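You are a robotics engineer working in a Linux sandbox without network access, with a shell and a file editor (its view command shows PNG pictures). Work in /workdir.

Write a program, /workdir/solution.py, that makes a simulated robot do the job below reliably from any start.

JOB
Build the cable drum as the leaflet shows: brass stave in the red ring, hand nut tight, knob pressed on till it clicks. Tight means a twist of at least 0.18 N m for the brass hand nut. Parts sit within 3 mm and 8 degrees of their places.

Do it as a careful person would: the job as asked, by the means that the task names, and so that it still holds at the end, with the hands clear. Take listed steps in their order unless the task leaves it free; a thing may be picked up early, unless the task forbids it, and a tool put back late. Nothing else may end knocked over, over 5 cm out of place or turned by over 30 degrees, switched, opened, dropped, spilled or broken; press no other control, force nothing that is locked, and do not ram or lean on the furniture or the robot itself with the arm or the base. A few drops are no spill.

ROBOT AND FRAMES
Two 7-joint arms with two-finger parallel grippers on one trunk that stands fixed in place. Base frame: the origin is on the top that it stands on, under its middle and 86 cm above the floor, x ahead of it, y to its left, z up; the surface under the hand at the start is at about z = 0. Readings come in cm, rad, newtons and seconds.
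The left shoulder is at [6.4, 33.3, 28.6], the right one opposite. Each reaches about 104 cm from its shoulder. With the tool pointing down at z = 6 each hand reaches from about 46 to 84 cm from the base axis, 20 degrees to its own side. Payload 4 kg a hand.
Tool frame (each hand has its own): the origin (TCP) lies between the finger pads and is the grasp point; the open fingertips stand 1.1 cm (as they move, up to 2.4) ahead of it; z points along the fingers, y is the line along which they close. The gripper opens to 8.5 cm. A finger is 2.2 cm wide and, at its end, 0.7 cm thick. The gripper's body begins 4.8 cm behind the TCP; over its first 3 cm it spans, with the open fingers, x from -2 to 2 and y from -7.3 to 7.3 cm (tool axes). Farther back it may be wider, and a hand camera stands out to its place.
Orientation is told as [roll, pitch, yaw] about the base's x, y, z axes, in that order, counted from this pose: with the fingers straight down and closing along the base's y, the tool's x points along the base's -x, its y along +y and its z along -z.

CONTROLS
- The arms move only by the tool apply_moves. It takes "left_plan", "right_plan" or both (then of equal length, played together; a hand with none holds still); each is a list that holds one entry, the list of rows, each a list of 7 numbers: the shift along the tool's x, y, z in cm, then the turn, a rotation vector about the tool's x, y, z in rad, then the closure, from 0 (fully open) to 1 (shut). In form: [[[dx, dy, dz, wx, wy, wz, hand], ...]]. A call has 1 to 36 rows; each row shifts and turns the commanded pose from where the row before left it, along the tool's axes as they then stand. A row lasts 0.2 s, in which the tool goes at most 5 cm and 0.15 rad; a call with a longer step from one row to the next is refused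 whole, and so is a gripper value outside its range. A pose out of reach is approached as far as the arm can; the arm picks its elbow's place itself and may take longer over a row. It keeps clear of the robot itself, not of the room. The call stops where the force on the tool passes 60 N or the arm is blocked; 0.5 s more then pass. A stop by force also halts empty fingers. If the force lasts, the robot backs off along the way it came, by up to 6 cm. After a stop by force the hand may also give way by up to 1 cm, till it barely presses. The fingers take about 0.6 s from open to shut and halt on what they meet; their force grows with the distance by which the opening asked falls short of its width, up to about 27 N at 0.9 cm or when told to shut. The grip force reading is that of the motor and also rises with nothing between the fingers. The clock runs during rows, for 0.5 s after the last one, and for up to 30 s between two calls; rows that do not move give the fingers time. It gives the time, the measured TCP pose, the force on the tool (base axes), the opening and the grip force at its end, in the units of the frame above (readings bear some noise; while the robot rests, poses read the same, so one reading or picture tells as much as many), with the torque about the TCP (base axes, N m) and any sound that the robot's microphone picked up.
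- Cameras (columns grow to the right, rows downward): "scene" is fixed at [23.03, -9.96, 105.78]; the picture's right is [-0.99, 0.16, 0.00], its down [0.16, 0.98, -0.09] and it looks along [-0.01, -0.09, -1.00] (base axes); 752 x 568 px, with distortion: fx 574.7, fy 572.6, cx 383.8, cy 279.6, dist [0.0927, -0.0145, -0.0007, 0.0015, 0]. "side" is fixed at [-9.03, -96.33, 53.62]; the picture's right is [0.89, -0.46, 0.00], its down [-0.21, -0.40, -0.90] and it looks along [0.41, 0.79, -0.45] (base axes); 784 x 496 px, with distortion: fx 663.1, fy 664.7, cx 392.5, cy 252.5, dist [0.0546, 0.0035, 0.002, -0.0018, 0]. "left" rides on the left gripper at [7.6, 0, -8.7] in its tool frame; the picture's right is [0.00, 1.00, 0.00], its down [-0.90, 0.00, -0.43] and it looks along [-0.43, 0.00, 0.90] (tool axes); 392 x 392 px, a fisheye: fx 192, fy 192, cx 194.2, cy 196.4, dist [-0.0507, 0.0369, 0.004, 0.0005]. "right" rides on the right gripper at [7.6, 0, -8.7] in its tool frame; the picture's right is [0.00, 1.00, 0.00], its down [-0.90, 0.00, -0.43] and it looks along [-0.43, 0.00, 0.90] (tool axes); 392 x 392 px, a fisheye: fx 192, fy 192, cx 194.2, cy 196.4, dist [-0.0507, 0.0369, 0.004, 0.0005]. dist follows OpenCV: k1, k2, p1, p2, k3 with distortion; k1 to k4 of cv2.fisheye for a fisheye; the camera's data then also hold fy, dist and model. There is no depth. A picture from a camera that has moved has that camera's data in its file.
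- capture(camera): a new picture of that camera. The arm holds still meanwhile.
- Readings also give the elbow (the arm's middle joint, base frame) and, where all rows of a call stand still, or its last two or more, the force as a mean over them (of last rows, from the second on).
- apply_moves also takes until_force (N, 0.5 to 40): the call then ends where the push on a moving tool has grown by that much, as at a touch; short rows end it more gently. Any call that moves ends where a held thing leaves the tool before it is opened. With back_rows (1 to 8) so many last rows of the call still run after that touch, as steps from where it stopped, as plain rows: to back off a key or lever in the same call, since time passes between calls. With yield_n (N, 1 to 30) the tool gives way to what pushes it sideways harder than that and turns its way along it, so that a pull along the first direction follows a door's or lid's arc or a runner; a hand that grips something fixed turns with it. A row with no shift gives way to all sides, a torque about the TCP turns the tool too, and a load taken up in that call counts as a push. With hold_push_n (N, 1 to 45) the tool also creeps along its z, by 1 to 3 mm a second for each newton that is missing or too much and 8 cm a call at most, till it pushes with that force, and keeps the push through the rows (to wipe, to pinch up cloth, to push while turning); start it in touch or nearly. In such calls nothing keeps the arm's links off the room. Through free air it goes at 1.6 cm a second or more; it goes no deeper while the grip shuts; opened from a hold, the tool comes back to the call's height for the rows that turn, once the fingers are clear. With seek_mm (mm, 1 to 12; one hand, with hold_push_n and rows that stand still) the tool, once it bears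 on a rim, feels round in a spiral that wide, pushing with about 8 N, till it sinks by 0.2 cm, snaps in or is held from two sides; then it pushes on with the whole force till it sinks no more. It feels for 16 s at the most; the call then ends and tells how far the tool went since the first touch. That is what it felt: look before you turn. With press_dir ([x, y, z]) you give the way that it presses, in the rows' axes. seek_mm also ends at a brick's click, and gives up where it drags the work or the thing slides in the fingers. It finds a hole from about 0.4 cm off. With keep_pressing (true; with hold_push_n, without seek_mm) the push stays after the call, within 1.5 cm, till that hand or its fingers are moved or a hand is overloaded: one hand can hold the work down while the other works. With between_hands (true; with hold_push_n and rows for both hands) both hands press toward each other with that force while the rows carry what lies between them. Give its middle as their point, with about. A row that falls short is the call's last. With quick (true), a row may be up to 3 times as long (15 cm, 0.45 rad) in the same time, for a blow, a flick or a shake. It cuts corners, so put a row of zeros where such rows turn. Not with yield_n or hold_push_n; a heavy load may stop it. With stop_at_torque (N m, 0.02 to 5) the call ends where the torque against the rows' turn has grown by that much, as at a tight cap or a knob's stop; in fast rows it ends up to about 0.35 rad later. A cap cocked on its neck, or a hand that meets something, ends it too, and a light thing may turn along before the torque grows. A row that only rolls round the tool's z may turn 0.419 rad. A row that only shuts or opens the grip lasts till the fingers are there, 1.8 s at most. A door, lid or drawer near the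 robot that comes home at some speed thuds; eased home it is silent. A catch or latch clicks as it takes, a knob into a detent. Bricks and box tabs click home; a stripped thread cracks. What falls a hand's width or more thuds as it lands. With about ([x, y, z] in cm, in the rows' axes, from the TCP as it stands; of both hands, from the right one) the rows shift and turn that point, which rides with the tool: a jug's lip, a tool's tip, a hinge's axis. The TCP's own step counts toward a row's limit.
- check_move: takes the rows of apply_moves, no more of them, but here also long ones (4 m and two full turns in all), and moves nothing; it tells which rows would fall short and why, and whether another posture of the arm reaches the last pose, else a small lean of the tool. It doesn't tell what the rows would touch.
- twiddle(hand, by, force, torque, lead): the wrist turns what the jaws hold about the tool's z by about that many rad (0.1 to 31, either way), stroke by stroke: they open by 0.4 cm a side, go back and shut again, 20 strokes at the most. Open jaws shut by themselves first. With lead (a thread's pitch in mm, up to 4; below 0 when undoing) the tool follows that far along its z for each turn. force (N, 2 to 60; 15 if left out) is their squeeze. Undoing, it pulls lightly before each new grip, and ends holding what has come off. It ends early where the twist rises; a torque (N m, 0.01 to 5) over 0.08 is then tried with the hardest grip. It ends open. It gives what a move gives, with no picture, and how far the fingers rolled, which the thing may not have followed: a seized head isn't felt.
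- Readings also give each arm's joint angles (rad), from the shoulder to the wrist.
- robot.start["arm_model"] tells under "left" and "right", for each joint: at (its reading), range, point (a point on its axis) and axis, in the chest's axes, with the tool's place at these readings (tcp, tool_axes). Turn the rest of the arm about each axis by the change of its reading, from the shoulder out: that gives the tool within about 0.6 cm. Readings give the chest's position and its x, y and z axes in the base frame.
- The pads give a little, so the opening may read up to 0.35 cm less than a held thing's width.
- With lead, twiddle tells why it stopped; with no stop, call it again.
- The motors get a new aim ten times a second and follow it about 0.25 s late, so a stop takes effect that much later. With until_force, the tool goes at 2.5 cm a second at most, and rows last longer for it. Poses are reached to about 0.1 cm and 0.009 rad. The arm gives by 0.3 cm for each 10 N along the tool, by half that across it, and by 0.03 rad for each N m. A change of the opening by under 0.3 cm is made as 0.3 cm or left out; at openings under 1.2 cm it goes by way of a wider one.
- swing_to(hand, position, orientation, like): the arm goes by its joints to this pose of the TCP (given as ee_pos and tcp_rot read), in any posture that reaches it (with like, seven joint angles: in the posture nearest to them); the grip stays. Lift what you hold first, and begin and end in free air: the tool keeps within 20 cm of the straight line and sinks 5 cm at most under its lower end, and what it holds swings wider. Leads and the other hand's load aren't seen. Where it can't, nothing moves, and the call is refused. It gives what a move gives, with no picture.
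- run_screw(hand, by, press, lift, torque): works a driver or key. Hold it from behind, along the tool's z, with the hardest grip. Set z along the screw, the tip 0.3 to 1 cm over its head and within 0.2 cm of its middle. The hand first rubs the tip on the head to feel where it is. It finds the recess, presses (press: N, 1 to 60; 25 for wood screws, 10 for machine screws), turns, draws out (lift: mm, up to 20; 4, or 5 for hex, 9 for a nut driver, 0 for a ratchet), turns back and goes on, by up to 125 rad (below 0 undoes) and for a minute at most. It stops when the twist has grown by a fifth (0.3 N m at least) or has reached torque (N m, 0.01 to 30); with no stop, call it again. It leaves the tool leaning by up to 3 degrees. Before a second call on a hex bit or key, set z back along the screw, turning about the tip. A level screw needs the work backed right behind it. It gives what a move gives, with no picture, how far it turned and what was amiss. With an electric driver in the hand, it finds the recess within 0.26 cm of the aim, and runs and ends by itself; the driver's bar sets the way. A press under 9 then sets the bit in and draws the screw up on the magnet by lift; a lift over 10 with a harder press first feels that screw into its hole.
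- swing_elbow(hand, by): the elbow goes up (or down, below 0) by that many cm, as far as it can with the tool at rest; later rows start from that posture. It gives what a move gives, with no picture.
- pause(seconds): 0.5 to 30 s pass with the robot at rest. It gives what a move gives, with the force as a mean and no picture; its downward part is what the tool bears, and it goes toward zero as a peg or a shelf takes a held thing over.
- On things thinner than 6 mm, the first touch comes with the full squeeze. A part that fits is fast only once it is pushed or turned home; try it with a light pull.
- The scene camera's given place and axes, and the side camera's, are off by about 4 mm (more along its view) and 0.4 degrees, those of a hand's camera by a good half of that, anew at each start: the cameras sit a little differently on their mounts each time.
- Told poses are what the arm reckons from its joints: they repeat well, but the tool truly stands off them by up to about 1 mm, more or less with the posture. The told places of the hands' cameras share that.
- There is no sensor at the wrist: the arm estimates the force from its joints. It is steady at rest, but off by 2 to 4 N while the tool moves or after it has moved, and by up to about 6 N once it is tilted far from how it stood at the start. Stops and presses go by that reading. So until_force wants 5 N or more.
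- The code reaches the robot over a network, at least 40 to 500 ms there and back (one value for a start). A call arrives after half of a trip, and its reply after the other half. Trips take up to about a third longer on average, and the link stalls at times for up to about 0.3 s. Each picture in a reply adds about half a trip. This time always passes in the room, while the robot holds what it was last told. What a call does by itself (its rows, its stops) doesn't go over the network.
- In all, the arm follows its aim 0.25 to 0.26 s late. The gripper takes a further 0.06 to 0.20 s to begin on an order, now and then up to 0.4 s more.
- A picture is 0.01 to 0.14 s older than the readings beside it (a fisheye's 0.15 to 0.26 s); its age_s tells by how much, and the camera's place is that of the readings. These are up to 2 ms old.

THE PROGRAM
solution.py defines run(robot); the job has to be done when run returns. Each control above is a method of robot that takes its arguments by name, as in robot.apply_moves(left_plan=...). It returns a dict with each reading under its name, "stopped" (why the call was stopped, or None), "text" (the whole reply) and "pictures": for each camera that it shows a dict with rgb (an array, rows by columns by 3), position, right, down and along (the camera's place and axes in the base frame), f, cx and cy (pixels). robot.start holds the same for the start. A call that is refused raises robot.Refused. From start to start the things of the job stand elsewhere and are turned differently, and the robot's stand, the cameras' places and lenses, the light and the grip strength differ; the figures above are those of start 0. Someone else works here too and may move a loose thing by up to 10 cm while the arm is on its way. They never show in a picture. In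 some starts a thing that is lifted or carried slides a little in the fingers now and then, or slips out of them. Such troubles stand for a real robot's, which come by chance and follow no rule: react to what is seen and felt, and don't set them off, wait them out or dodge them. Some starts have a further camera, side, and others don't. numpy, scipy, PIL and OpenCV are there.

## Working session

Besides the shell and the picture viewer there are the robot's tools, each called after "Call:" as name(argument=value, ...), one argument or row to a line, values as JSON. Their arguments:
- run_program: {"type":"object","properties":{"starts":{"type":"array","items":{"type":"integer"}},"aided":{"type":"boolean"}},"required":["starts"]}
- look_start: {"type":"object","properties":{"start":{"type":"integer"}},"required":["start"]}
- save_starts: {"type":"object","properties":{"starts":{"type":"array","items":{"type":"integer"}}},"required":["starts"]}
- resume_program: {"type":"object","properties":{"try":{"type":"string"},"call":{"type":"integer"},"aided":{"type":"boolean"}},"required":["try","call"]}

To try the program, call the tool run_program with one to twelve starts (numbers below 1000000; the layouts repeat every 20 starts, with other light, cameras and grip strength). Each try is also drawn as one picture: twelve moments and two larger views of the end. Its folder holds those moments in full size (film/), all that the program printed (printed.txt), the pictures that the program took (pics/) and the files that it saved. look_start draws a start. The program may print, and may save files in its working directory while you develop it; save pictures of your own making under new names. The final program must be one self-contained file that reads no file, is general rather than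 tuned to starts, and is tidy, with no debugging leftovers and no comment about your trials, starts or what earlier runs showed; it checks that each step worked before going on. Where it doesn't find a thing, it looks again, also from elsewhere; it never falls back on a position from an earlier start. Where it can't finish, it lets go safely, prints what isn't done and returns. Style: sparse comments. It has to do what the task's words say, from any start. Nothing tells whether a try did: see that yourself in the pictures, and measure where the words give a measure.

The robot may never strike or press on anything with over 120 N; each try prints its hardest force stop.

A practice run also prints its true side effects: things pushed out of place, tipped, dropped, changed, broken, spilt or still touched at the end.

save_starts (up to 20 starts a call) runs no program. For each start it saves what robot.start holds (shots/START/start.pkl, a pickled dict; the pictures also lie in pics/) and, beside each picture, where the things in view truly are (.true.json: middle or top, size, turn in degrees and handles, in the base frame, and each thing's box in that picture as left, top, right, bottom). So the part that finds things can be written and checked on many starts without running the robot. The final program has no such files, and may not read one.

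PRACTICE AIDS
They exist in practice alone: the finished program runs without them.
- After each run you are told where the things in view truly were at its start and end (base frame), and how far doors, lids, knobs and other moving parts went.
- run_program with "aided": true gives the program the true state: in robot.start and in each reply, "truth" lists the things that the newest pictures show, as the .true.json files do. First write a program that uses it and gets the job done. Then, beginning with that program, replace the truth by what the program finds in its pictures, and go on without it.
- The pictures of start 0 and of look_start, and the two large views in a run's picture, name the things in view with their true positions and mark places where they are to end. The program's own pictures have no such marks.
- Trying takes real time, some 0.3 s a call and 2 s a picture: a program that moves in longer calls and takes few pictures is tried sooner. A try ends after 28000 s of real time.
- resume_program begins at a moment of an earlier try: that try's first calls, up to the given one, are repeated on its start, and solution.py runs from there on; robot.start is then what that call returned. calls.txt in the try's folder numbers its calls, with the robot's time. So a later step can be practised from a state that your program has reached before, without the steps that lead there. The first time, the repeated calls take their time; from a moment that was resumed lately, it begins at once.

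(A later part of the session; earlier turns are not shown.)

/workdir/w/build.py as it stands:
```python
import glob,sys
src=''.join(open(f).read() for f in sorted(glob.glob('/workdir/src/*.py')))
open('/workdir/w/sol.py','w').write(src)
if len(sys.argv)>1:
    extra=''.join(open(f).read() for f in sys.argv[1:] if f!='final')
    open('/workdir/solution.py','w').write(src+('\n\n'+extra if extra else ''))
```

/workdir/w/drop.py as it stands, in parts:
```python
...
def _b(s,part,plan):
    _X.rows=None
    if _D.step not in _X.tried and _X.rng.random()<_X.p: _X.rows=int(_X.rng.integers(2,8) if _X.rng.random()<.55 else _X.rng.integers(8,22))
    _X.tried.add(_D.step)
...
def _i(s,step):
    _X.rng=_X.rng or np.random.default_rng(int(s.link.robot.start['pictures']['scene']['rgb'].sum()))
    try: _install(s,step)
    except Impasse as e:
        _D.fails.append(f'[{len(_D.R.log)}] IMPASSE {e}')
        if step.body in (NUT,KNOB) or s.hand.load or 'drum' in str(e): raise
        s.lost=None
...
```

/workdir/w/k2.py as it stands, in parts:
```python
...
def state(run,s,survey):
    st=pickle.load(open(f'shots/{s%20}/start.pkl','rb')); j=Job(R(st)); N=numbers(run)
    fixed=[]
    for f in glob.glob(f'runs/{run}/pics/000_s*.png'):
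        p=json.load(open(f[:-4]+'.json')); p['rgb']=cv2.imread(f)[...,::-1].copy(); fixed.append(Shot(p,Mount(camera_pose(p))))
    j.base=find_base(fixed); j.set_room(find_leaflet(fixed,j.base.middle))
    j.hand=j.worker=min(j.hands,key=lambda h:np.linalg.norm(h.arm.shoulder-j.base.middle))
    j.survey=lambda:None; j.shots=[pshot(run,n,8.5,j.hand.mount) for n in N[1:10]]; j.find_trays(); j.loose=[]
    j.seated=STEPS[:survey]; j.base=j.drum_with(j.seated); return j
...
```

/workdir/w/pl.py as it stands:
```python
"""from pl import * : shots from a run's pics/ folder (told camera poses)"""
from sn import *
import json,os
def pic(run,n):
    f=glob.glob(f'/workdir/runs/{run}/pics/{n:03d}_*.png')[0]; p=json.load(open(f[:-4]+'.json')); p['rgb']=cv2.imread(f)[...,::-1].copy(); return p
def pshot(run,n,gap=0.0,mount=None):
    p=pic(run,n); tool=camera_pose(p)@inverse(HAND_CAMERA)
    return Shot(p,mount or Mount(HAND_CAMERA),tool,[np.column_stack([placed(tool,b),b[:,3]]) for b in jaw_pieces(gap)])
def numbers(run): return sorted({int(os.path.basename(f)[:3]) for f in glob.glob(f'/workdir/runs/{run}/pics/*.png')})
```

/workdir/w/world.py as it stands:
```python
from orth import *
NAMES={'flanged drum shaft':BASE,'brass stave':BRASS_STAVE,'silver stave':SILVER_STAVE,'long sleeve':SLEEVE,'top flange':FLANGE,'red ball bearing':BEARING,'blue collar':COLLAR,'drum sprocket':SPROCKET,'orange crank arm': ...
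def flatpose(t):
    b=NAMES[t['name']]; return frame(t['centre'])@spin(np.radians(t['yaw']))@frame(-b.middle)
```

```bash
cd /workdir; export OMP_NUM_THREADS=1; cat w/t9.py; cat w/dev.py; (time timeout 550 python3 w/m1.py washer "range(24)") 2>&1 | tail -32
```

```text
from world import *
from mock import Mock
import time
from multiprocessing import Pool
R=pickle.load(open('w/found.pkl','rb'))
def setup(s):
    st,log,S=load(rundir(s)); m=Mock(s); m.r=dict(S[-1].r); b=Job(m); b.link.readings=m.r
    r=R[s]; b.set_room(r['leaflet']); b.base=Thing(BASE,CAL[s][1]); b.hand=b.worker=min(b.hands,key=lambda h:np.linalg.norm(h.arm.shoulder-b.base.middle))
    b.trays=[Thing(STAVE_TRAY,r['trays'][0]),Thing(SMALL_TRAY,r['trays'][1])]; b.shots=csurvey(s)
    b.loose=[Thing(x,r['trays'][0]@frame(a)) for x,a in RACK]+[Thing(x,r[x.name]) for x in (WASHER,FLANGE,CRANK,COLLAR,BEARING,NUT,SPROCKET,KNOB,SLEEVE) if x.name in r]
    return m,b
class Fake(Job):
    def look(s,camera=None): return type('S',(),dict(carrier=s.hand.pose))
    def calibrate(s,shots): pass
    def sight_part(s,part,shots): return part
    def sight_drum(s,*a): return True
    def drum_is_gone(s,*a): return False
    def sight_crank(s): s.looks_at(carry(s.base.pose@step_for(CRANK).seat,3*EX),2)
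    def nip_up(s,o): return .4
    def touch_top(s,step): Job.touch_top(s,step); s.link.sounds+='snap'; return 0
    def sight_load(s,*a): return 1
    def search(s,lost): body=lost.body; s.line+=f'->{s.lost.middle[:2].round()}t{np.degrees(tilt(s.lost.pose)):.0f}'; return Thing(body,raised(s.lost.pose,-lowest(body,s.lost.pose)))
    def on_its_seat(s,step): s.lost=None; s.seated.append(step); s.base=s.drum_with(s.seated); return True
    def check_staves(s): s.looks_at(s.base.pose[:3,3]+4*EZ,2,SLANT)
    def take(s,part,plan):
        g=plan.grip.poses[plan.turn]; s.line+=f' {part.body.name[:3]}{plan.cost:.0f}/{np.degrees(np.arctan2(g[2,0],-g[2,2])):.0f}'+('*' if s.hand is not s.worker else '')+('~' if np.hypot(*plan.way[5,:2])>2 else '')
        s.link.robot.width=plan.grip.width; Job.take(s,part,plan)
    def recover(s):
        Job.recover(s)
_ti=Trouble.__init__
B=[]
def _t(s,m):
    _ti(s,m)
    if 'no clear way' not in m: B[-1].line+=' !'+m
Trouble.__init__=_t
import sol; sol.hexagon_agrees=lambda *a:True
def job(s):
    m,b=setup(s); b.__class__=Fake; B.append(b); b.line=f'{s:2d}'; t0=time.time(); m.r['stopped']=None
    try:
        for st in STEPS:
            if len(sys.argv)>2 and st.body in (SILVER_STAVE,BRASS_STAVE): b.loose.remove([t for t in b.loose if t.body is st.body][0]); b.lost=None; b.on_its_seat(st); continue
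            b.install(st)
            if st.body is NUT: b.tighten(st)
            if st.body is KNOB: b.press_on(st)
    except Trouble as e: b.line+=f' FAIL {e}'
    print(b.line,f'{time.time()-t0:.0f}s sim {m.t:.0f}',flush=True)
if __name__=='__main__':
    ss=eval(sys.argv[1]) if len(sys.argv)>1 else range(20)
    with Pool(2) as p: p.map(job,ss,1)
import pickle as _pickle, time as _time, traceback as _tb
np.set_printoptions(precision=2,suppress=True,linewidth=200)
_NAMES={'flanged drum shaft':BASE,'brass stave':BRASS_STAVE,'silver stave':SILVER_STAVE,'long sleeve':SLEEVE,'top flange':FLANGE,'red ball bearing':BEARING,'blue collar':COLLAR,'drum sprocket':SPROCKET,'orange crank arm':CRANK,'thick washer':WASHER,'brass hand nut':NUT,'black crank knob':KNOB}
class _D: R=None; lines=[]; marks=[]; job=None; brief=[]; fails=[]; fits=[]; quiet=False
def _say(*a,brief=False):
    line=f'[{len(_D.R.log)}] '+' '.join(str(x) for x in a); _D.lines.append(line)
    if brief: _D.brief.append(line[:130])
class Recorder:
    def __init__(s,robot):
        s._r=robot; s.start=robot.start; s.Refused=robot.Refused; s.log=[]; s.t0=_time.time(); s.spent=0; s.truth=robot.start.get('truth'); s.seen={}
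    def __getattr__(s,name):
        def f(**kw):
            t=_time.time()
            try: o=getattr(s._r,name)(**kw)
            except s.Refused as ex:
                s.log.append((name,kw,str(ex))); _say('REFUSED',name,str(ex)[:200],brief=True); raise
            s.spent+=_time.time()-t; s.log.append((name,kw,o))
            if o.get('heard'): _say('heard',o['heard'])
            if o.get('stopped') and 'as much as was asked' not in o['stopped']: _say('stopped',o['stopped'][:100])
            if o.get('truth'):
                s.truth=o['truth']
                for x in s.truth:
                    if x['name']=='silver stave': continue
                    old=s.seen.get(x['name']); s.seen[x['name']]=x; J=_D.job
                    if old and J and np.linalg.norm(np.subtract(old['centre'],x['centre']))>.45 and not any(t is not None and t.body is _NAMES.get(x['name']) for t in (J.hand.load,J.lost)):
                        _say('MOVED',x['name'],old['centre'],'->',x['centre'],x['tilt'],'tcp',J.hand.pose[:3,3])
            return o
        return f
def _vs(thing):
    T=[t for t in _D.R.truth or [] if _NAMES.get(t['name']) and _NAMES[t['name']].name==thing.body.name]
    if not T: return ''
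    body=_NAMES[T[0]['name']]; mid=carry(thing.pose,body.middle); t=min(T,key=lambda t:np.linalg.norm(mid-t['centre']))
    tl=np.degrees(tilt(thing.pose)); tt=t['tilt']
    if body in TWO_ENDED: tl,tt=min(tl,180-tl),min(tt,180-tt)
    y=f" dyaw {wrap(np.degrees(heading(thing.pose))-t['yaw'],60 if body in(SPROCKET,FLANGE) else 360):.1f}" if body in(BASE,CRANK,SPROCKET,FLANGE) else ''
    return f"| err {mid-t['centre']} tilt {tl:.1f}/{tt}{y}"
def _mark(tag,*things):
    J=_D.job; _D.marks.append((tag,len(_D.R.log)-1,J.hand.mount.pose.copy(),[(t.body.name,t.pose.copy()) for t in things],len(J.base.body.solids)))
def _wrap(cls,name,before=None,after=None):
    old=getattr(cls,name)
    def new(s,*a,**k):
        c=before(s,*a,**k) if before else None
        r=old(s,*a,**k)
        if after: after(s,r,c,*a,**k)
        return r
    setattr(cls,name,new)
_fit=fit
def fit(*a,**k):
    f=_fit(*a,**k); _D.fits=_D.fits[-8:]+[f]; return f
_merit=merit
def merit(*a):
    _D.merit=_merit(*a); return _D.merit
_ti=Trouble.__init__
def _tinit(s,m):
    _ti(s,m)
    if 'no clear way' not in m: _say('TROUBLE',m,f'(merit {getattr(_D,"merit",0):.2f} gap {_D.job.hand.gap})',brief=True)
Trouble.__init__=_tinit
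def _b(s,robot): _D.job=s
_wrap(Job,'__init__',_b)
def _a(s,r,c):
    for t in s.loose: _mark('stock',t)
    _say('stock done; hand',s.hand.side,'mount',(inverse(HAND_CAMERA)@s.hand.mount.pose)[:3,3],'t',s.link.readings['time'])
_wrap(Bench,'take_stock',None,_a)
def _b(s,part,plan):
    g=plan.grip.poses[plan.turn]
    _say('TAKE',part.body.name,part.middle,f'tilt {np.degrees(tilt(part.pose)):.0f} cost {plan.cost:.1f} lean {np.degrees(np.arctan2(g[2,0],-g[2,2])):.0f} w {plan.grip.width:.1f}/{plan.grip.opening:.1f}',s.hand.side,'t',s.link.readings['time'])
_wrap(Job,'take',_b,lambda s,r,c,*a:_say(' held gap',s.hand.gap))
def _a(s,r,c,part,shots): _mark('part',r); _say(' part d',r.middle-part.middle,f'merit {_D.merit:.2f} sup {r.support:.2f}',_vs(r))
_wrap(Bench,'sight_part',None,_a)
def _a(s,r,c,shot):
    h=s.hand.held; _mark('load',h,Thing(h.body,s.hand.pose@c),s.base); d=(s.hand.load.pose@inverse(c)); m=h.body.middle
    _say(' load d',carry(s.hand.load.pose,m)-carry(c,m),np.degrees(turn_vector(d[:3,:3])).round(1),'sup %.2f'%r,_vs(h))
_wrap(Bench,'sight_load',lambda s,shot:s.hand.load.pose.copy(),_a)
def _a(s,r,c,*a,**k): _mark('drum',s.base); _say(' drum d',(s.base.pose-c)[:2,3],f'{np.degrees(wrap(heading(s.base.pose)-heading(c))):.1f} sup {getattr(s.base,"support",0) if r else _D.fits[-1].support:.2f}','' if r else 'NOT SEEN',_vs(Thing(BASE,s.base.pose)),brief=not r)
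_wrap(Bench,'sight_drum',lambda s,*a,**k:s.base.pose.copy(),_a)
_wrap(Bench,'drum_is_gone',None,lambda s,r,c,shot:r and _say('DRUM GONE %.2f'%_D.fits[-1].support,_vs(Thing(BASE,s.base.pose)),brief=True))
def _a(s,r,c): _mark('drum',s.base); _say('DRUM FOUND moved %.2f'%r,_vs(Thing(BASE,s.base.pose)),brief=True)
_wrap(Bench,'find_drum',None,_a)
def _a(s,r,c): _mark('drum',s.base); _say(' crank d',(s.base.pose-c)[:2,3],f'{np.degrees(wrap(heading(s.base.pose)-heading(c))):.1f} sup {_D.fits[-1].support:.2f}',_vs(Thing(CRANK,s.base.pose@step_for(CRANK).seat)))
_wrap(Job,'sight_crank',lambda s:s.base.pose.copy(),_a)
_wrap(Job,'nip_up',None,lambda s,r,c,*a:_say('NIP %.2f'%r,'q7 %.2f'%s.hand.posture[6],brief=True))
_wrap(Job,'touch_top',None,lambda s,r,c,step:_say('TOP',step.body.name,'%.2f'%r,brief=True))
def _a(s,r,c,*goals,**k):
    if k.get('until_force')==TOUCH-1 and s.load:
        J=_D.job; p=inverse(J.base.pose)@s.pose@s.load.pose; _say(' down to',p[:3,3]-_D.step.seat[:3,3],'F',s.reading('wrist_force'),'' if r else 'NO STOP')
_wrap(Hand,'glide',None,_a)
def _a(s,r,c,poses,**k):
    if 'hold_push_n' in k: _say(' push',k['hold_push_n'],r and r[:60],'q7 %.2f'%s.posture[6],'z %.2f'%s.pose[2,3],'F',s.reading('wrist_force'),'T',s.reading('torque'),'gap',s.gap)
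_wrap(Hand,'follow',None,_a)
def _a(s,r,c,control,**k):
    if control=='twiddle': _say(' twiddle',s.readings['text'][:200].replace('\n',' '),'z %.2f'%_D.job.hand.pose[2,3])
_wrap(Link,'call',None,_a)
_bog=best_on_guide
def best_on_guide(*a):
    r=_bog(*a); _D.bog=_D.bog[-5:]+[r]; return r
_D.bog=[]
def _b(s,step): _D.step=step
_wrap(Job,'install',_b); _wrap(Job,'lower',_b)
_wrap(Job,'check_staves',None,lambda s,r,c:_say(' staves',[round(float(x[1]),2) for x in _D.bog]))
def _a(s,r,c,step):
    (f,m),(g,n)=_D.bog[-2:]; _mark('seated',f); _say(' seated',step.body.name,r,'dz %.2f merit %.2f; higher dz %.2f merit %.2f'%(f.pose[2,3]-step.seat[2,3],m,g.pose[2,3]-step.seat[2,3],n),_vs(f),brief=not r)
_wrap(Job,'on_its_seat',None,_a)
def _a(s,r,c,lost): _mark('found',r); _say('FOUND',r.body.name,r.middle,'from',lost.middle,_vs(r),brief=True)
_wrap(Bench,'search',None,_a)
_fp=find_part
def find_part(body,patch,others,*a):
    f,w=_fp(body,patch,others,*a); _say(' find',body.name,'%.2f'%w,f and f.middle,f and _vs(f),len(patch.shots)); return f,w
_wrap(Job,'make_room',lambda s,part:_say('MAKE ROOM',part.body.name,brief=True))
_run=run
def run(robot):
    R=_D.R=Recorder(robot)
    try: _run(R)
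    except Exception: _say(_tb.format_exc()); print(_tb.format_exc()[-700:])
    finally:
        if not _D.quiet:
            _pickle.dump((R.start,R.log),open('rec.pkl','wb')); _pickle.dump(_D.marks,open('marks.pkl','wb'))
            open('dev.txt','w').write('\n'.join(_D.lines)+'\n')
            _D.fails and print('\n'.join(_D.fails))
            print(len(_D.brief),'notes;',' '.join(x.split('] ')[1][:24] for x in _D.brief if x.split('] ')[1][:3] in('NIP','TOP')))
            print('calls',len(R.log),'sim',_D.job.link.readings['time'],'real %.0f robot %.0f'%(_time.time()-R.t0,R.spent))
0 seat r 15.4 z 1.2 tilt 0 n 12 ['tray of s'] 6s
1 seat r 22.8 z 1.2 tilt 0 n 12 ['tray of s'] 8s
2 seat r 28.5 z 1.2 tilt 0 n 12 ['tray of s'] 5s
3 seat r 31.2 z 1.2 tilt 0 n 12 ['tray of s'] 3s
4 seat r 14.4 z 1.2 tilt 0 n 12 ['tray of s'] 3s
6 seat r 29.9 z 2.0 tilt 0 n 12 ['tray of s'] 5s
5 seat r 14.5 z 1.2 tilt 0 n 12 ['tray of s'] 8s
7 seat r 20.9 z 1.2 tilt 0 n 12 ['tray of s'] 6s
8 seat r 35.2 z 0.2 tilt 0 n 12 ['hand nut'] 5s
9 seat r 11.6 z 0.2 tilt 0 n 12 ['tray of s'] 2s
11 seat r 20.3 z 1.2 tilt 0 n 12 ['tray of s'] 7s
10 seat r 11.0 z 1.2 tilt 0 n 12 ['tray of s'] 11s
12 seat r 21.1 z 1.2 tilt 0 n 12 ['tray of s'] 5s
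14 seat r 14.7 z 1.2 tilt 0 n 12 ['tray of s'] 5s
15 seat r 22.0 z 1.2 tilt 0 n 12 ['tray of s'] 8s
16 seat r 16.7 z 1.2 tilt 0 n 12 ['tray of s'] 7s
13 move2.6* r 16.7 z 0.2 tilt 0 n 12 [] 29s
18 seat r 28.5 z 1.2 tilt 0 n 12 ['tray of s'] 8s
19 seat r 22.3 z 1.2 tilt 0 n 12 ['tray of s'] 6s
17 seat r 7.3 z 1.4 tilt 0 n 12 ['drum shaf'] 25s
20 seat r 20.9 z 1.2 tilt 0 n 12 ['tray of s'] 8s
21 seat r 16.2 z 0.2 tilt 0 n 12 ['tray of s'] 4s
23 seat r 14.5 z 1.2 tilt 0 n 12 ['tray of s'] 3s
22 seat r 33.6 z 1.8 tilt 0 n 12 ['hand nut'] 9s
Counter({'seat': 23, 'move2.6*': 1})

real	1m39.915s
user	3m12.418s
sys	0m1.096s
```

```bash
cd /workdir; export OMP_NUM_THREADS=1; sed -i 's/fixed.append(Shot(p,Mount(camera_pose(p))))/fixed.append(j.shot("scene",p))/' w/k2.py; (time timeout 570 python3 w/k2.py) 2>&1 | tail -20
```

```text
2 rank 36 [38.55  2.7   1.  ] 0.003038425948382529 best [ 38.65 -12.79   3.  ] 0.14878506107366365 0.20012164115905762
8 rank 39 [55.6  10.04  1.  ] 0.03868600485206673 best [38.25 72.08  3.  ] 0.12461324331271467 0.7525427341461182
14 rank 39 [55.6  10.04  1.  ] 0.027338605715520582 best [38.26 71.65  3.  ] 0.12092333301610021 1.3552510738372803
31 rank 12 [55.38 10.25  1.  ] 0.05043298982616977 best [  7.49 -14.46   1.  ] 0.11375667956565266 3.778952121734619
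[34.74 24.07  3.48] 0.10666829446011931 12.651509761810303
[52.85  8.95  1.79] 0.0 1.0 0.0
Traceback (most recent call last):
  File "/workdir/w/k2.py", line 22, in <module>
    show(vis[:6],[f],true,10)
    ~~~~^^^^^^^^^^^^^^^^^^^^^
  File "/workdir/w/sn.py", line 31, in show
    im=np.hstack(ims)
ValueError: need at least one array to concatenate

real	0m26.468s
user	0m25.092s
sys	0m1.751s
```

```bash
cd /workdir; export OMP_NUM_THREADS=1; (time python3 w/t9.py > /tmp/t9.txt 2>&1) 2>/tmp/t9.time & sleep 1; cat src/50_arm.py
```

```text
# ---------------------------------------------------------------- arms

def tip_depth(gap):
    """How far the fingertips stand ahead of the TCP at this opening."""
    return np.sqrt(5.75 ** 2 - (gap / 2 - 0.57) ** 2) - 3.31


def block(x0, x1, y0, y1, z0, z1, radius, pitch):
    """Balls (x, y, z, radius) that fill a box."""
    lines = [np.linspace(a + 0.75 * radius, b - 0.75 * radius, max(2, int(np.ceil((b - a - 1.5 * radius) / pitch)) + 1))
             for a, b in ((x0, x1), (y0, y1), (z0, z1))]
    return np.array([(*centre, radius) for centre in itertools.product(*lines)])


def strut(start, end, radius, offset):
    return np.array([(x, y, z, radius) for y, z in np.linspace(start, end, 5) for x in (-offset, offset)])


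def finger(gap):
    tip, y = tip_depth(gap), gap / 2
    bend = (5.6 + 0.15 * gap, -6.8 - 0.25 * gap)
    return [block(-1.1, 1.1, y, y + 0.7, tip - 0.6, tip, 0.12, 0.7),
            block(-1.1, 1.1, y, y + 1.3, tip - 3.75, tip - 0.65, 0.2, 1.0),
            block(-1.4, 1.4, y, y + 2.7, tip - 5.6, tip - 3.9, 0.6, 1.9),
            strut((1.6, -8.0), (y + 0.8, tip - 4.5), 0.7, 1.3),
            strut((y + 2.2, tip - 4.9), bend, 0.9, 0.8), strut((3.1, -9.3), bend, 0.9, 0.8)]


PALM = block(-2, 2, -4.2, 4.2, -9.7, -4.8, 0.6, 1.3)
PALM = PALM[(np.abs(PALM[:, 0]) > 1.5) | (PALM[:, 2] > -5.5)]
WRIST = np.vstack([
    np.column_stack([polar(2.85, around(12)), np.full((12, 2), (-10.5, 1.0))]),
    block(-5.7, -3.3, -2, 2, -12.8, -8.1, 1.0, 1.7), block(4, 8.5, -4.7, 4.7, -20.5, -15.5, 2.2, 3.1),
    [(0, 0, -13.5, 4.0), (0, 0, -17.5, 4.4), (0, 0, -21.5, 4.6), (0, 0, -26, 5.0), (8.3, 0, -10.2, 2.2),
     (5.2, 0, -12, 1.6)]])


@lru_cache(maxsize=None)
def jaw_pieces(gap):
    one = finger(gap)
    return one + [piece * (1, -1, 1, 1) for piece in one] + [PALM]


def hand_balls(gap, load=None):
    """The gripper at this opening and what it holds, in the tool frame."""
    balls = jaw_pieces(round(float(gap), 1)) + [WRIST]
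    if load:
        points = np.vstack([cloud[::len(cloud) // 40 + 1] for cloud in (load.body.hull, load.body.skin[0])])
        points = carry(load.pose, points)
        balls = balls + [np.column_stack([points, np.zeros(len(points))])]
    return np.vstack(balls)


def placed(poses, balls):
    """The centres of the balls at each of the poses."""
    return balls[:, :3] @ np.swapaxes(poses[..., :3, :3], -1, -2) + poses[..., None, :3, 3]


def hand_clearance(things, poses, balls, limit=3.0, floor=0.0):
    return clearance(things, placed(poses, balls), balls[:, 3], limit, floor)


def sweep_balls(*gaps):
    """The gripper at these openings, with a margin that grows from the fingertips to the wrist."""
    balls = np.vstack([piece for gap in gaps for piece in jaw_pieces(round(gap, 1))[:-1]] + [PALM, WRIST])
    balls[:, 3] += np.clip(-0.08 * balls[:, 2], 0, 0.9)
    return balls


LIMB_SHARES = np.array([(1 - s, s, 0) for s in np.linspace(0.4, 1, 5)]
                       + [(0, 1 - s, s) for s in np.linspace(0.2, 1, 5)])
LIMB_RADII = np.array([5.5, 5.5, 5.5, 6, 7, 6, 5.2, 5, 5.3, 6])


class Arm:
    """Kinematics of one arm. Its methods take stacks of postures."""

    def __init__(self, model, chest):
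        self.axes = unit(np.array(model['axis']) @ chest[:3, :3].T)
        self.points = carry(chest, np.array(model['point']))
        self.home = np.array(model['at'])
        self.low, self.high = np.array(model['range']).T
        self.home_tool = chest @ frame(model['tcp'], turn(turn_vector(np.array(model['tool_axes']).T)))
        self.skews = np.cross(np.eye(3), self.axes[:, None])
        self.shoulder = self.points[1]
        self.signs = np.where(np.arange(7) % 2, 1, -np.sign(self.axes[0, 2]))

    def links(self, q):
        angle = (q - self.home)[..., None, None]
        rots = np.eye(3) + np.sin(angle) * self.skews + (1 - np.cos(angle)) * (self.skews @ self.skews)
        links = np.zeros(q.shape + (4, 4))
        links[..., :3, :3], links[..., 3, 3] = rots, 1
        links[..., :3, 3] = self.points - (rots @ self.points[..., None])[..., 0]
        for i in range(1, 7):
            links[..., i, :, :] = links[..., i - 1, :, :] @ links[..., i, :, :]
        return links

    def joints(self, links):
        rots = links[..., :3, :3]
        return (rots @ self.points[..., None])[..., 0] + links[..., :3, 3], (rots @ self.axes[..., None])[..., 0]

    def tool(self, q):
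        return self.links(q)[..., 6, :, :] @ self.home_tool

    def jacobian(self, q):
        links = self.links(q)
        tool = links[..., 6, :, :] @ self.home_tool
        points, axes = self.joints(links)
        linear = np.cross(axes, tool[..., None, :3, 3] - points) / 50
        return tool, np.swapaxes(np.concatenate([linear, axes], -1), -1, -2)

    def solve(self, goals, q, rounds=14):
        """Postures for the goals, reached from q by the least motion, and how far each falls short."""
        q = np.array(q, float)
        for _ in range(rounds):
            tool, jacobian = self.jacobian(q)
            error = np.hstack([(goals[:, :3, 3] - tool[:, :3, 3]) / 50,
                               turn_vector(goals[:, :3, :3] @ np.swapaxes(tool[:, :3, :3], 1, 2))])
            across = np.swapaxes(jacobian, 1, 2)
            step = (across @ np.linalg.solve(jacobian @ across + 1e-4 * np.eye(6), error[..., None]))[..., 0]
            q += step / np.maximum(1, np.abs(step).max(1, keepdims=True) / 0.6)
        return q, np.linalg.norm(error, axis=1) * 50

    def postures(self, goals):
        """For each goal, postures with the elbow up and to either side. Those that miss it are NaN."""
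        wrists = goals[:, :3, 3] - 31 * goals[:, :3, 2] - self.shoulder
        bearing = np.arctan2(wrists[:, 1], wrists[:, 0])
        seeds = np.array([(0.7 * side, 0.6, 0.8 * side, 1.9, -0.8 * side, 0.7, 0) for side in (0, -1, 1)])
        seeds = seeds * self.signs + np.eye(7)[0] * bearing[:, None, None] * self.axes[0, 2]
        goals = np.repeat(goals, seeds.shape[1], 0)
        q = seeds.reshape(-1, 7)
        across = np.swapaxes(self.tool(q)[:, :3, :3], 1, 2) @ goals[:, :3, :3]
        roll = np.arctan2(across[:, 1, 0] - across[:, 0, 1], across[:, 0, 0] + across[:, 1, 1])
        q[:, 6] += roll * np.sign(self.axes[6] @ self.home_tool[:3, 2])
        q, miss = self.solve(goals, q)
        q = wrap(q)
        q[(miss > 0.02) | (self.room_to_turn(q) < 0.06)] = np.nan
        return q.reshape(seeds.shape)

    def trace(self, q, poses):
        """The postures that the controller passes when it leads the tool from q through the poses."""
        path = [q]
        for pose in poses:
            q, miss = self.solve(pose[None], path[-1][None], 3)
            if miss[0] > 0.1 or np.abs(q[0] - path[-1]).max() > 0.5:
                return None
            path.append(q[0])
        path = np.array(path)
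        return path if self.room_to_turn(path[1:]).min() > 0.04 else None

    def limbs(self, q):
        """Centres of balls along the upper arm and forearm."""
        points = self.joints(self.links(q))[0]
        return LIMB_SHARES @ points[..., 1::2, :]

    def clearance(self, things, q, balls, limit=3.0):
        centres = np.concatenate([placed(self.tool(q), balls), self.limbs(q)], -2)
        return clearance(things, centres, np.r_[balls[:, 3], LIMB_RADII], limit)

    def room_to_turn(self, q):
        return np.minimum(q - self.low, self.high - q).min(-1)

    def strain(self, q):
        """A cost that grows near the joints' limits and near postures in which the tool loses a direction."""
        agility = np.linalg.svd(self.jacobian(q)[1], compute_uv=False)[..., -1]
        return 6 * np.maximum(0.3 - self.room_to_turn(q), 0) + 15 * np.maximum(0.15 - agility, 0)

    def route(self, things, start, goal, balls):
        """Postures between which the joints can swing straight, from start to goal, clear of the things."""
        ends = self.clearance(things, np.array([start, goal]), balls)

        def free(q):
            left = np.abs(q[:, None] - (start, goal)).max(2)
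            return self.clearance(things, q, balls) > np.minimum((ends - 0.3 + 4 * left).min(1), 1.8)

        def open_leg(a, b):
            q = np.linspace(a, b, int(np.abs(b - a).max() / 0.025) + 3)
            tcp = self.tool(q)[:, :3, 3]
            bow = np.linalg.norm(tcp - np.linspace(tcp[0], tcp[-1], len(q)), axis=1).max()
            dip = min(tcp[0, 2], tcp[-1, 2]) - tcp[:, 2].min()
            return bow < 15 and dip < 3.5 and free(q[::4]).all() and free(q).all()

        if open_leg(start, goal):
            return [goal]
        random = np.random.default_rng(0)
        for spread in (0.0, 0.25, 0.5):
            shares = np.clip(random.uniform(-0.2, 1.2, (150, 1)), 0, 1)
            vias = start + (goal - start) * shares + random.normal(0, spread, (150, 7))
            lifted = self.tool(vias)
            lifted[:, :3, 3] += random.uniform(0, 1, (150, 1)) * (random.normal(0, 5, (150, 3)) + 20 * EZ)
            vias = self.solve(lifted, vias, 6)[0]
            nodes = np.vstack([start, goal, vias[(self.room_to_turn(vias) > 0.1) & free(vias)]])
            steps = np.abs(nodes[:, None] - nodes)
            costs, checked = steps.max(2) + 0.2 * steps.sum(2) + 0.3, set()
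            for _ in range(150):
                before = dijkstra(costs, indices=0, return_predecessors=True)[1]
                if before[1] < 0:
                    break
                path = [1]
                while path[0]:
                    path.insert(0, before[path[0]])
                for leg in zip(path, path[1:]):
                    if leg not in checked and not open_leg(*nodes[list(leg)]):
                        costs[leg] = 0
                        break
                    checked.add(leg)
                else:
                    return list(nodes[path[1:]])
        raise Unreachable('no clear way for the arm')
```

```bash
cd /workdir; sleep 420; cat /tmp/t9.txt /tmp/t9.time
```

```text
 0 sle3/30 sil2/0 sil2/0 sil3/-15 sil2/0 sil2/0 bra2/0 top3/30 bea4/15 col4/30 spr4/15 cra3/0 was4/-15 han1/0 kno1/0 60s sim 388
 2 sle5/45 sil4/-30 sil2/15 sil2/0 sil2/15 sil3/-15 bra3/-30 top4/30 bea4/15 col4/15 spr3/0 cra4/0 was3/15 han2/-15 kno1/0 360s sim 399
```

```bash
cd /workdir; cat /tmp/t9.txt /tmp/t9.time; ps aux | grep -c "w/t9"; uptime
```

```text
 0 sle3/30 sil2/0 sil2/0 sil3/-15 sil2/0 sil2/0 bra2/0 top3/30 bea4/15 col4/30 spr4/15 cra3/0 was4/-15 han1/0 kno1/0 60s sim 388
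 2 sle5/45 sil4/-30 sil2/15 sil2/0 sil2/15 sil3/-15 bra3/-30 top4/30 bea4/15 col4/15 spr3/0 cra4/0 was3/15 han2/-15 kno1/0 360s sim 399
 3 sle5/60 sil2/0 sil1/0 sil1/0 sil2/-15 sil2/0 bra2/0 top3/45 bea7/60~ col7/45*~->[34. 45.]t0 col3/15 spr3/0 cra4/15 was3/15 han1/0 kno5/-45 102s sim 488
 1 sle5/75 sil4/-45 sil2/-15 sil2/-15 sil2/0 sil2/0 bra3/45 top3/30 bea4/15 col4/-15 spr3/15 cra4/0 was4/-15 han3/-45 kno1/0 534s sim 396
4
 05:21:32 up  2:59,  0 users,  load average: 2.00, 1.81, 1.10
```

```bash
cd /workdir; sleep 240; cat /tmp/t9.txt /tmp/t9.time; ls /tmp/*.txt | head -20
```

```text
 0 sle3/30 sil2/0 sil2/0 sil3/-15 sil2/0 sil2/0 bra2/0 top3/30 bea4/15 col4/30 spr4/15 cra3/0 was4/-15 han1/0 kno1/0 60s sim 388
 2 sle5/45 sil4/-30 sil2/15 sil2/0 sil2/15 sil3/-15 bra3/-30 top4/30 bea4/15 col4/15 spr3/0 cra4/0 was3/15 han2/-15 kno1/0 360s sim 399
 3 sle5/60 sil2/0 sil1/0 sil1/0 sil2/-15 sil2/0 bra2/0 top3/45 bea7/60~ col7/45*~->[34. 45.]t0 col3/15 spr3/0 cra4/15 was3/15 han1/0 kno5/-45 102s sim 488
 1 sle5/75 sil4/-45 sil2/-15 sil2/-15 sil2/0 sil2/0 bra3/45 top3/30 bea4/15 col4/-15 spr3/15 cra4/0 was4/-15 han3/-45 kno1/0 534s sim 396
 5 sle3/30 sil1/0 sil1/0 sil1/0 sil1/0 sil1/0 bra1/0 top3/30 bea3/0 col5/15 spr4/15 cra4/0 was3/15 han1/0 kno8/-60~ 46s sim 392
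 4 sle2/30 sil3/-15 sil2/-15 sil2/0 sil1/0 sil1/0 bra3/0 top3/45 bea4/15~ col3/0 spr3/15 cra4/30 was3/15 han2/-15 kno5/60 156s sim 391
 7 sle10/-45 sil2/-15 sil3/0 sil2/0 sil2/0 sil2/0 bra2/-15 top3/30 bea5/30 col4/15 spr6/-30 cra4/0 was3/15 han2/-15 kno5/-45~ 90s sim 421
/tmp/t9.txt
```

```bash
cd /workdir; export OMP_NUM_THREADS=1; sed -i 's/p=0.5$/p=0.6/; /^Job.tighten=Job.press_on/d; s/_X.rng.random()<_X.p:/_X.rng.random()<(1 if part.body is KNOB else _X.p):/' w/drop.py; sed -i 's/if step.body in (NUT,KNOB) or s.hand.load/if step.body in (NUT,KNOB) or s.hand.load/' w/drop.py; cp -r src src_016; python3 w/build.py w/dev.py w/drop.py; tail -15 solution.py
```

```text
Hand.follow,Hand.swing=_f,_s
def _b(s,part,plan):
    _X.rows=None
    if _D.step not in _X.tried and _X.rng.random()<(1 if part.body is KNOB else _X.p): _X.rows=int(_X.rng.integers(2,8) if _X.rng.random()<.55 else _X.rng.integers(8,22))
    _X.tried.add(_D.step)
_wrap(Job,'take',_b)
_install=Job.install
def _i(s,step):
    _X.rng=_X.rng or np.random.default_rng(int(s.link.robot.start['pictures']['scene']['rgb'].sum()))
    try: _install(s,step)
    except Impasse as e:
        _D.fails.append(f'[{len(_D.R.log)}] IMPASSE {e}')
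        if step.body in (NUT,KNOB) or s.hand.load or 'drum' in str(e): raise
        s.lost=None
Job.install=_i
```

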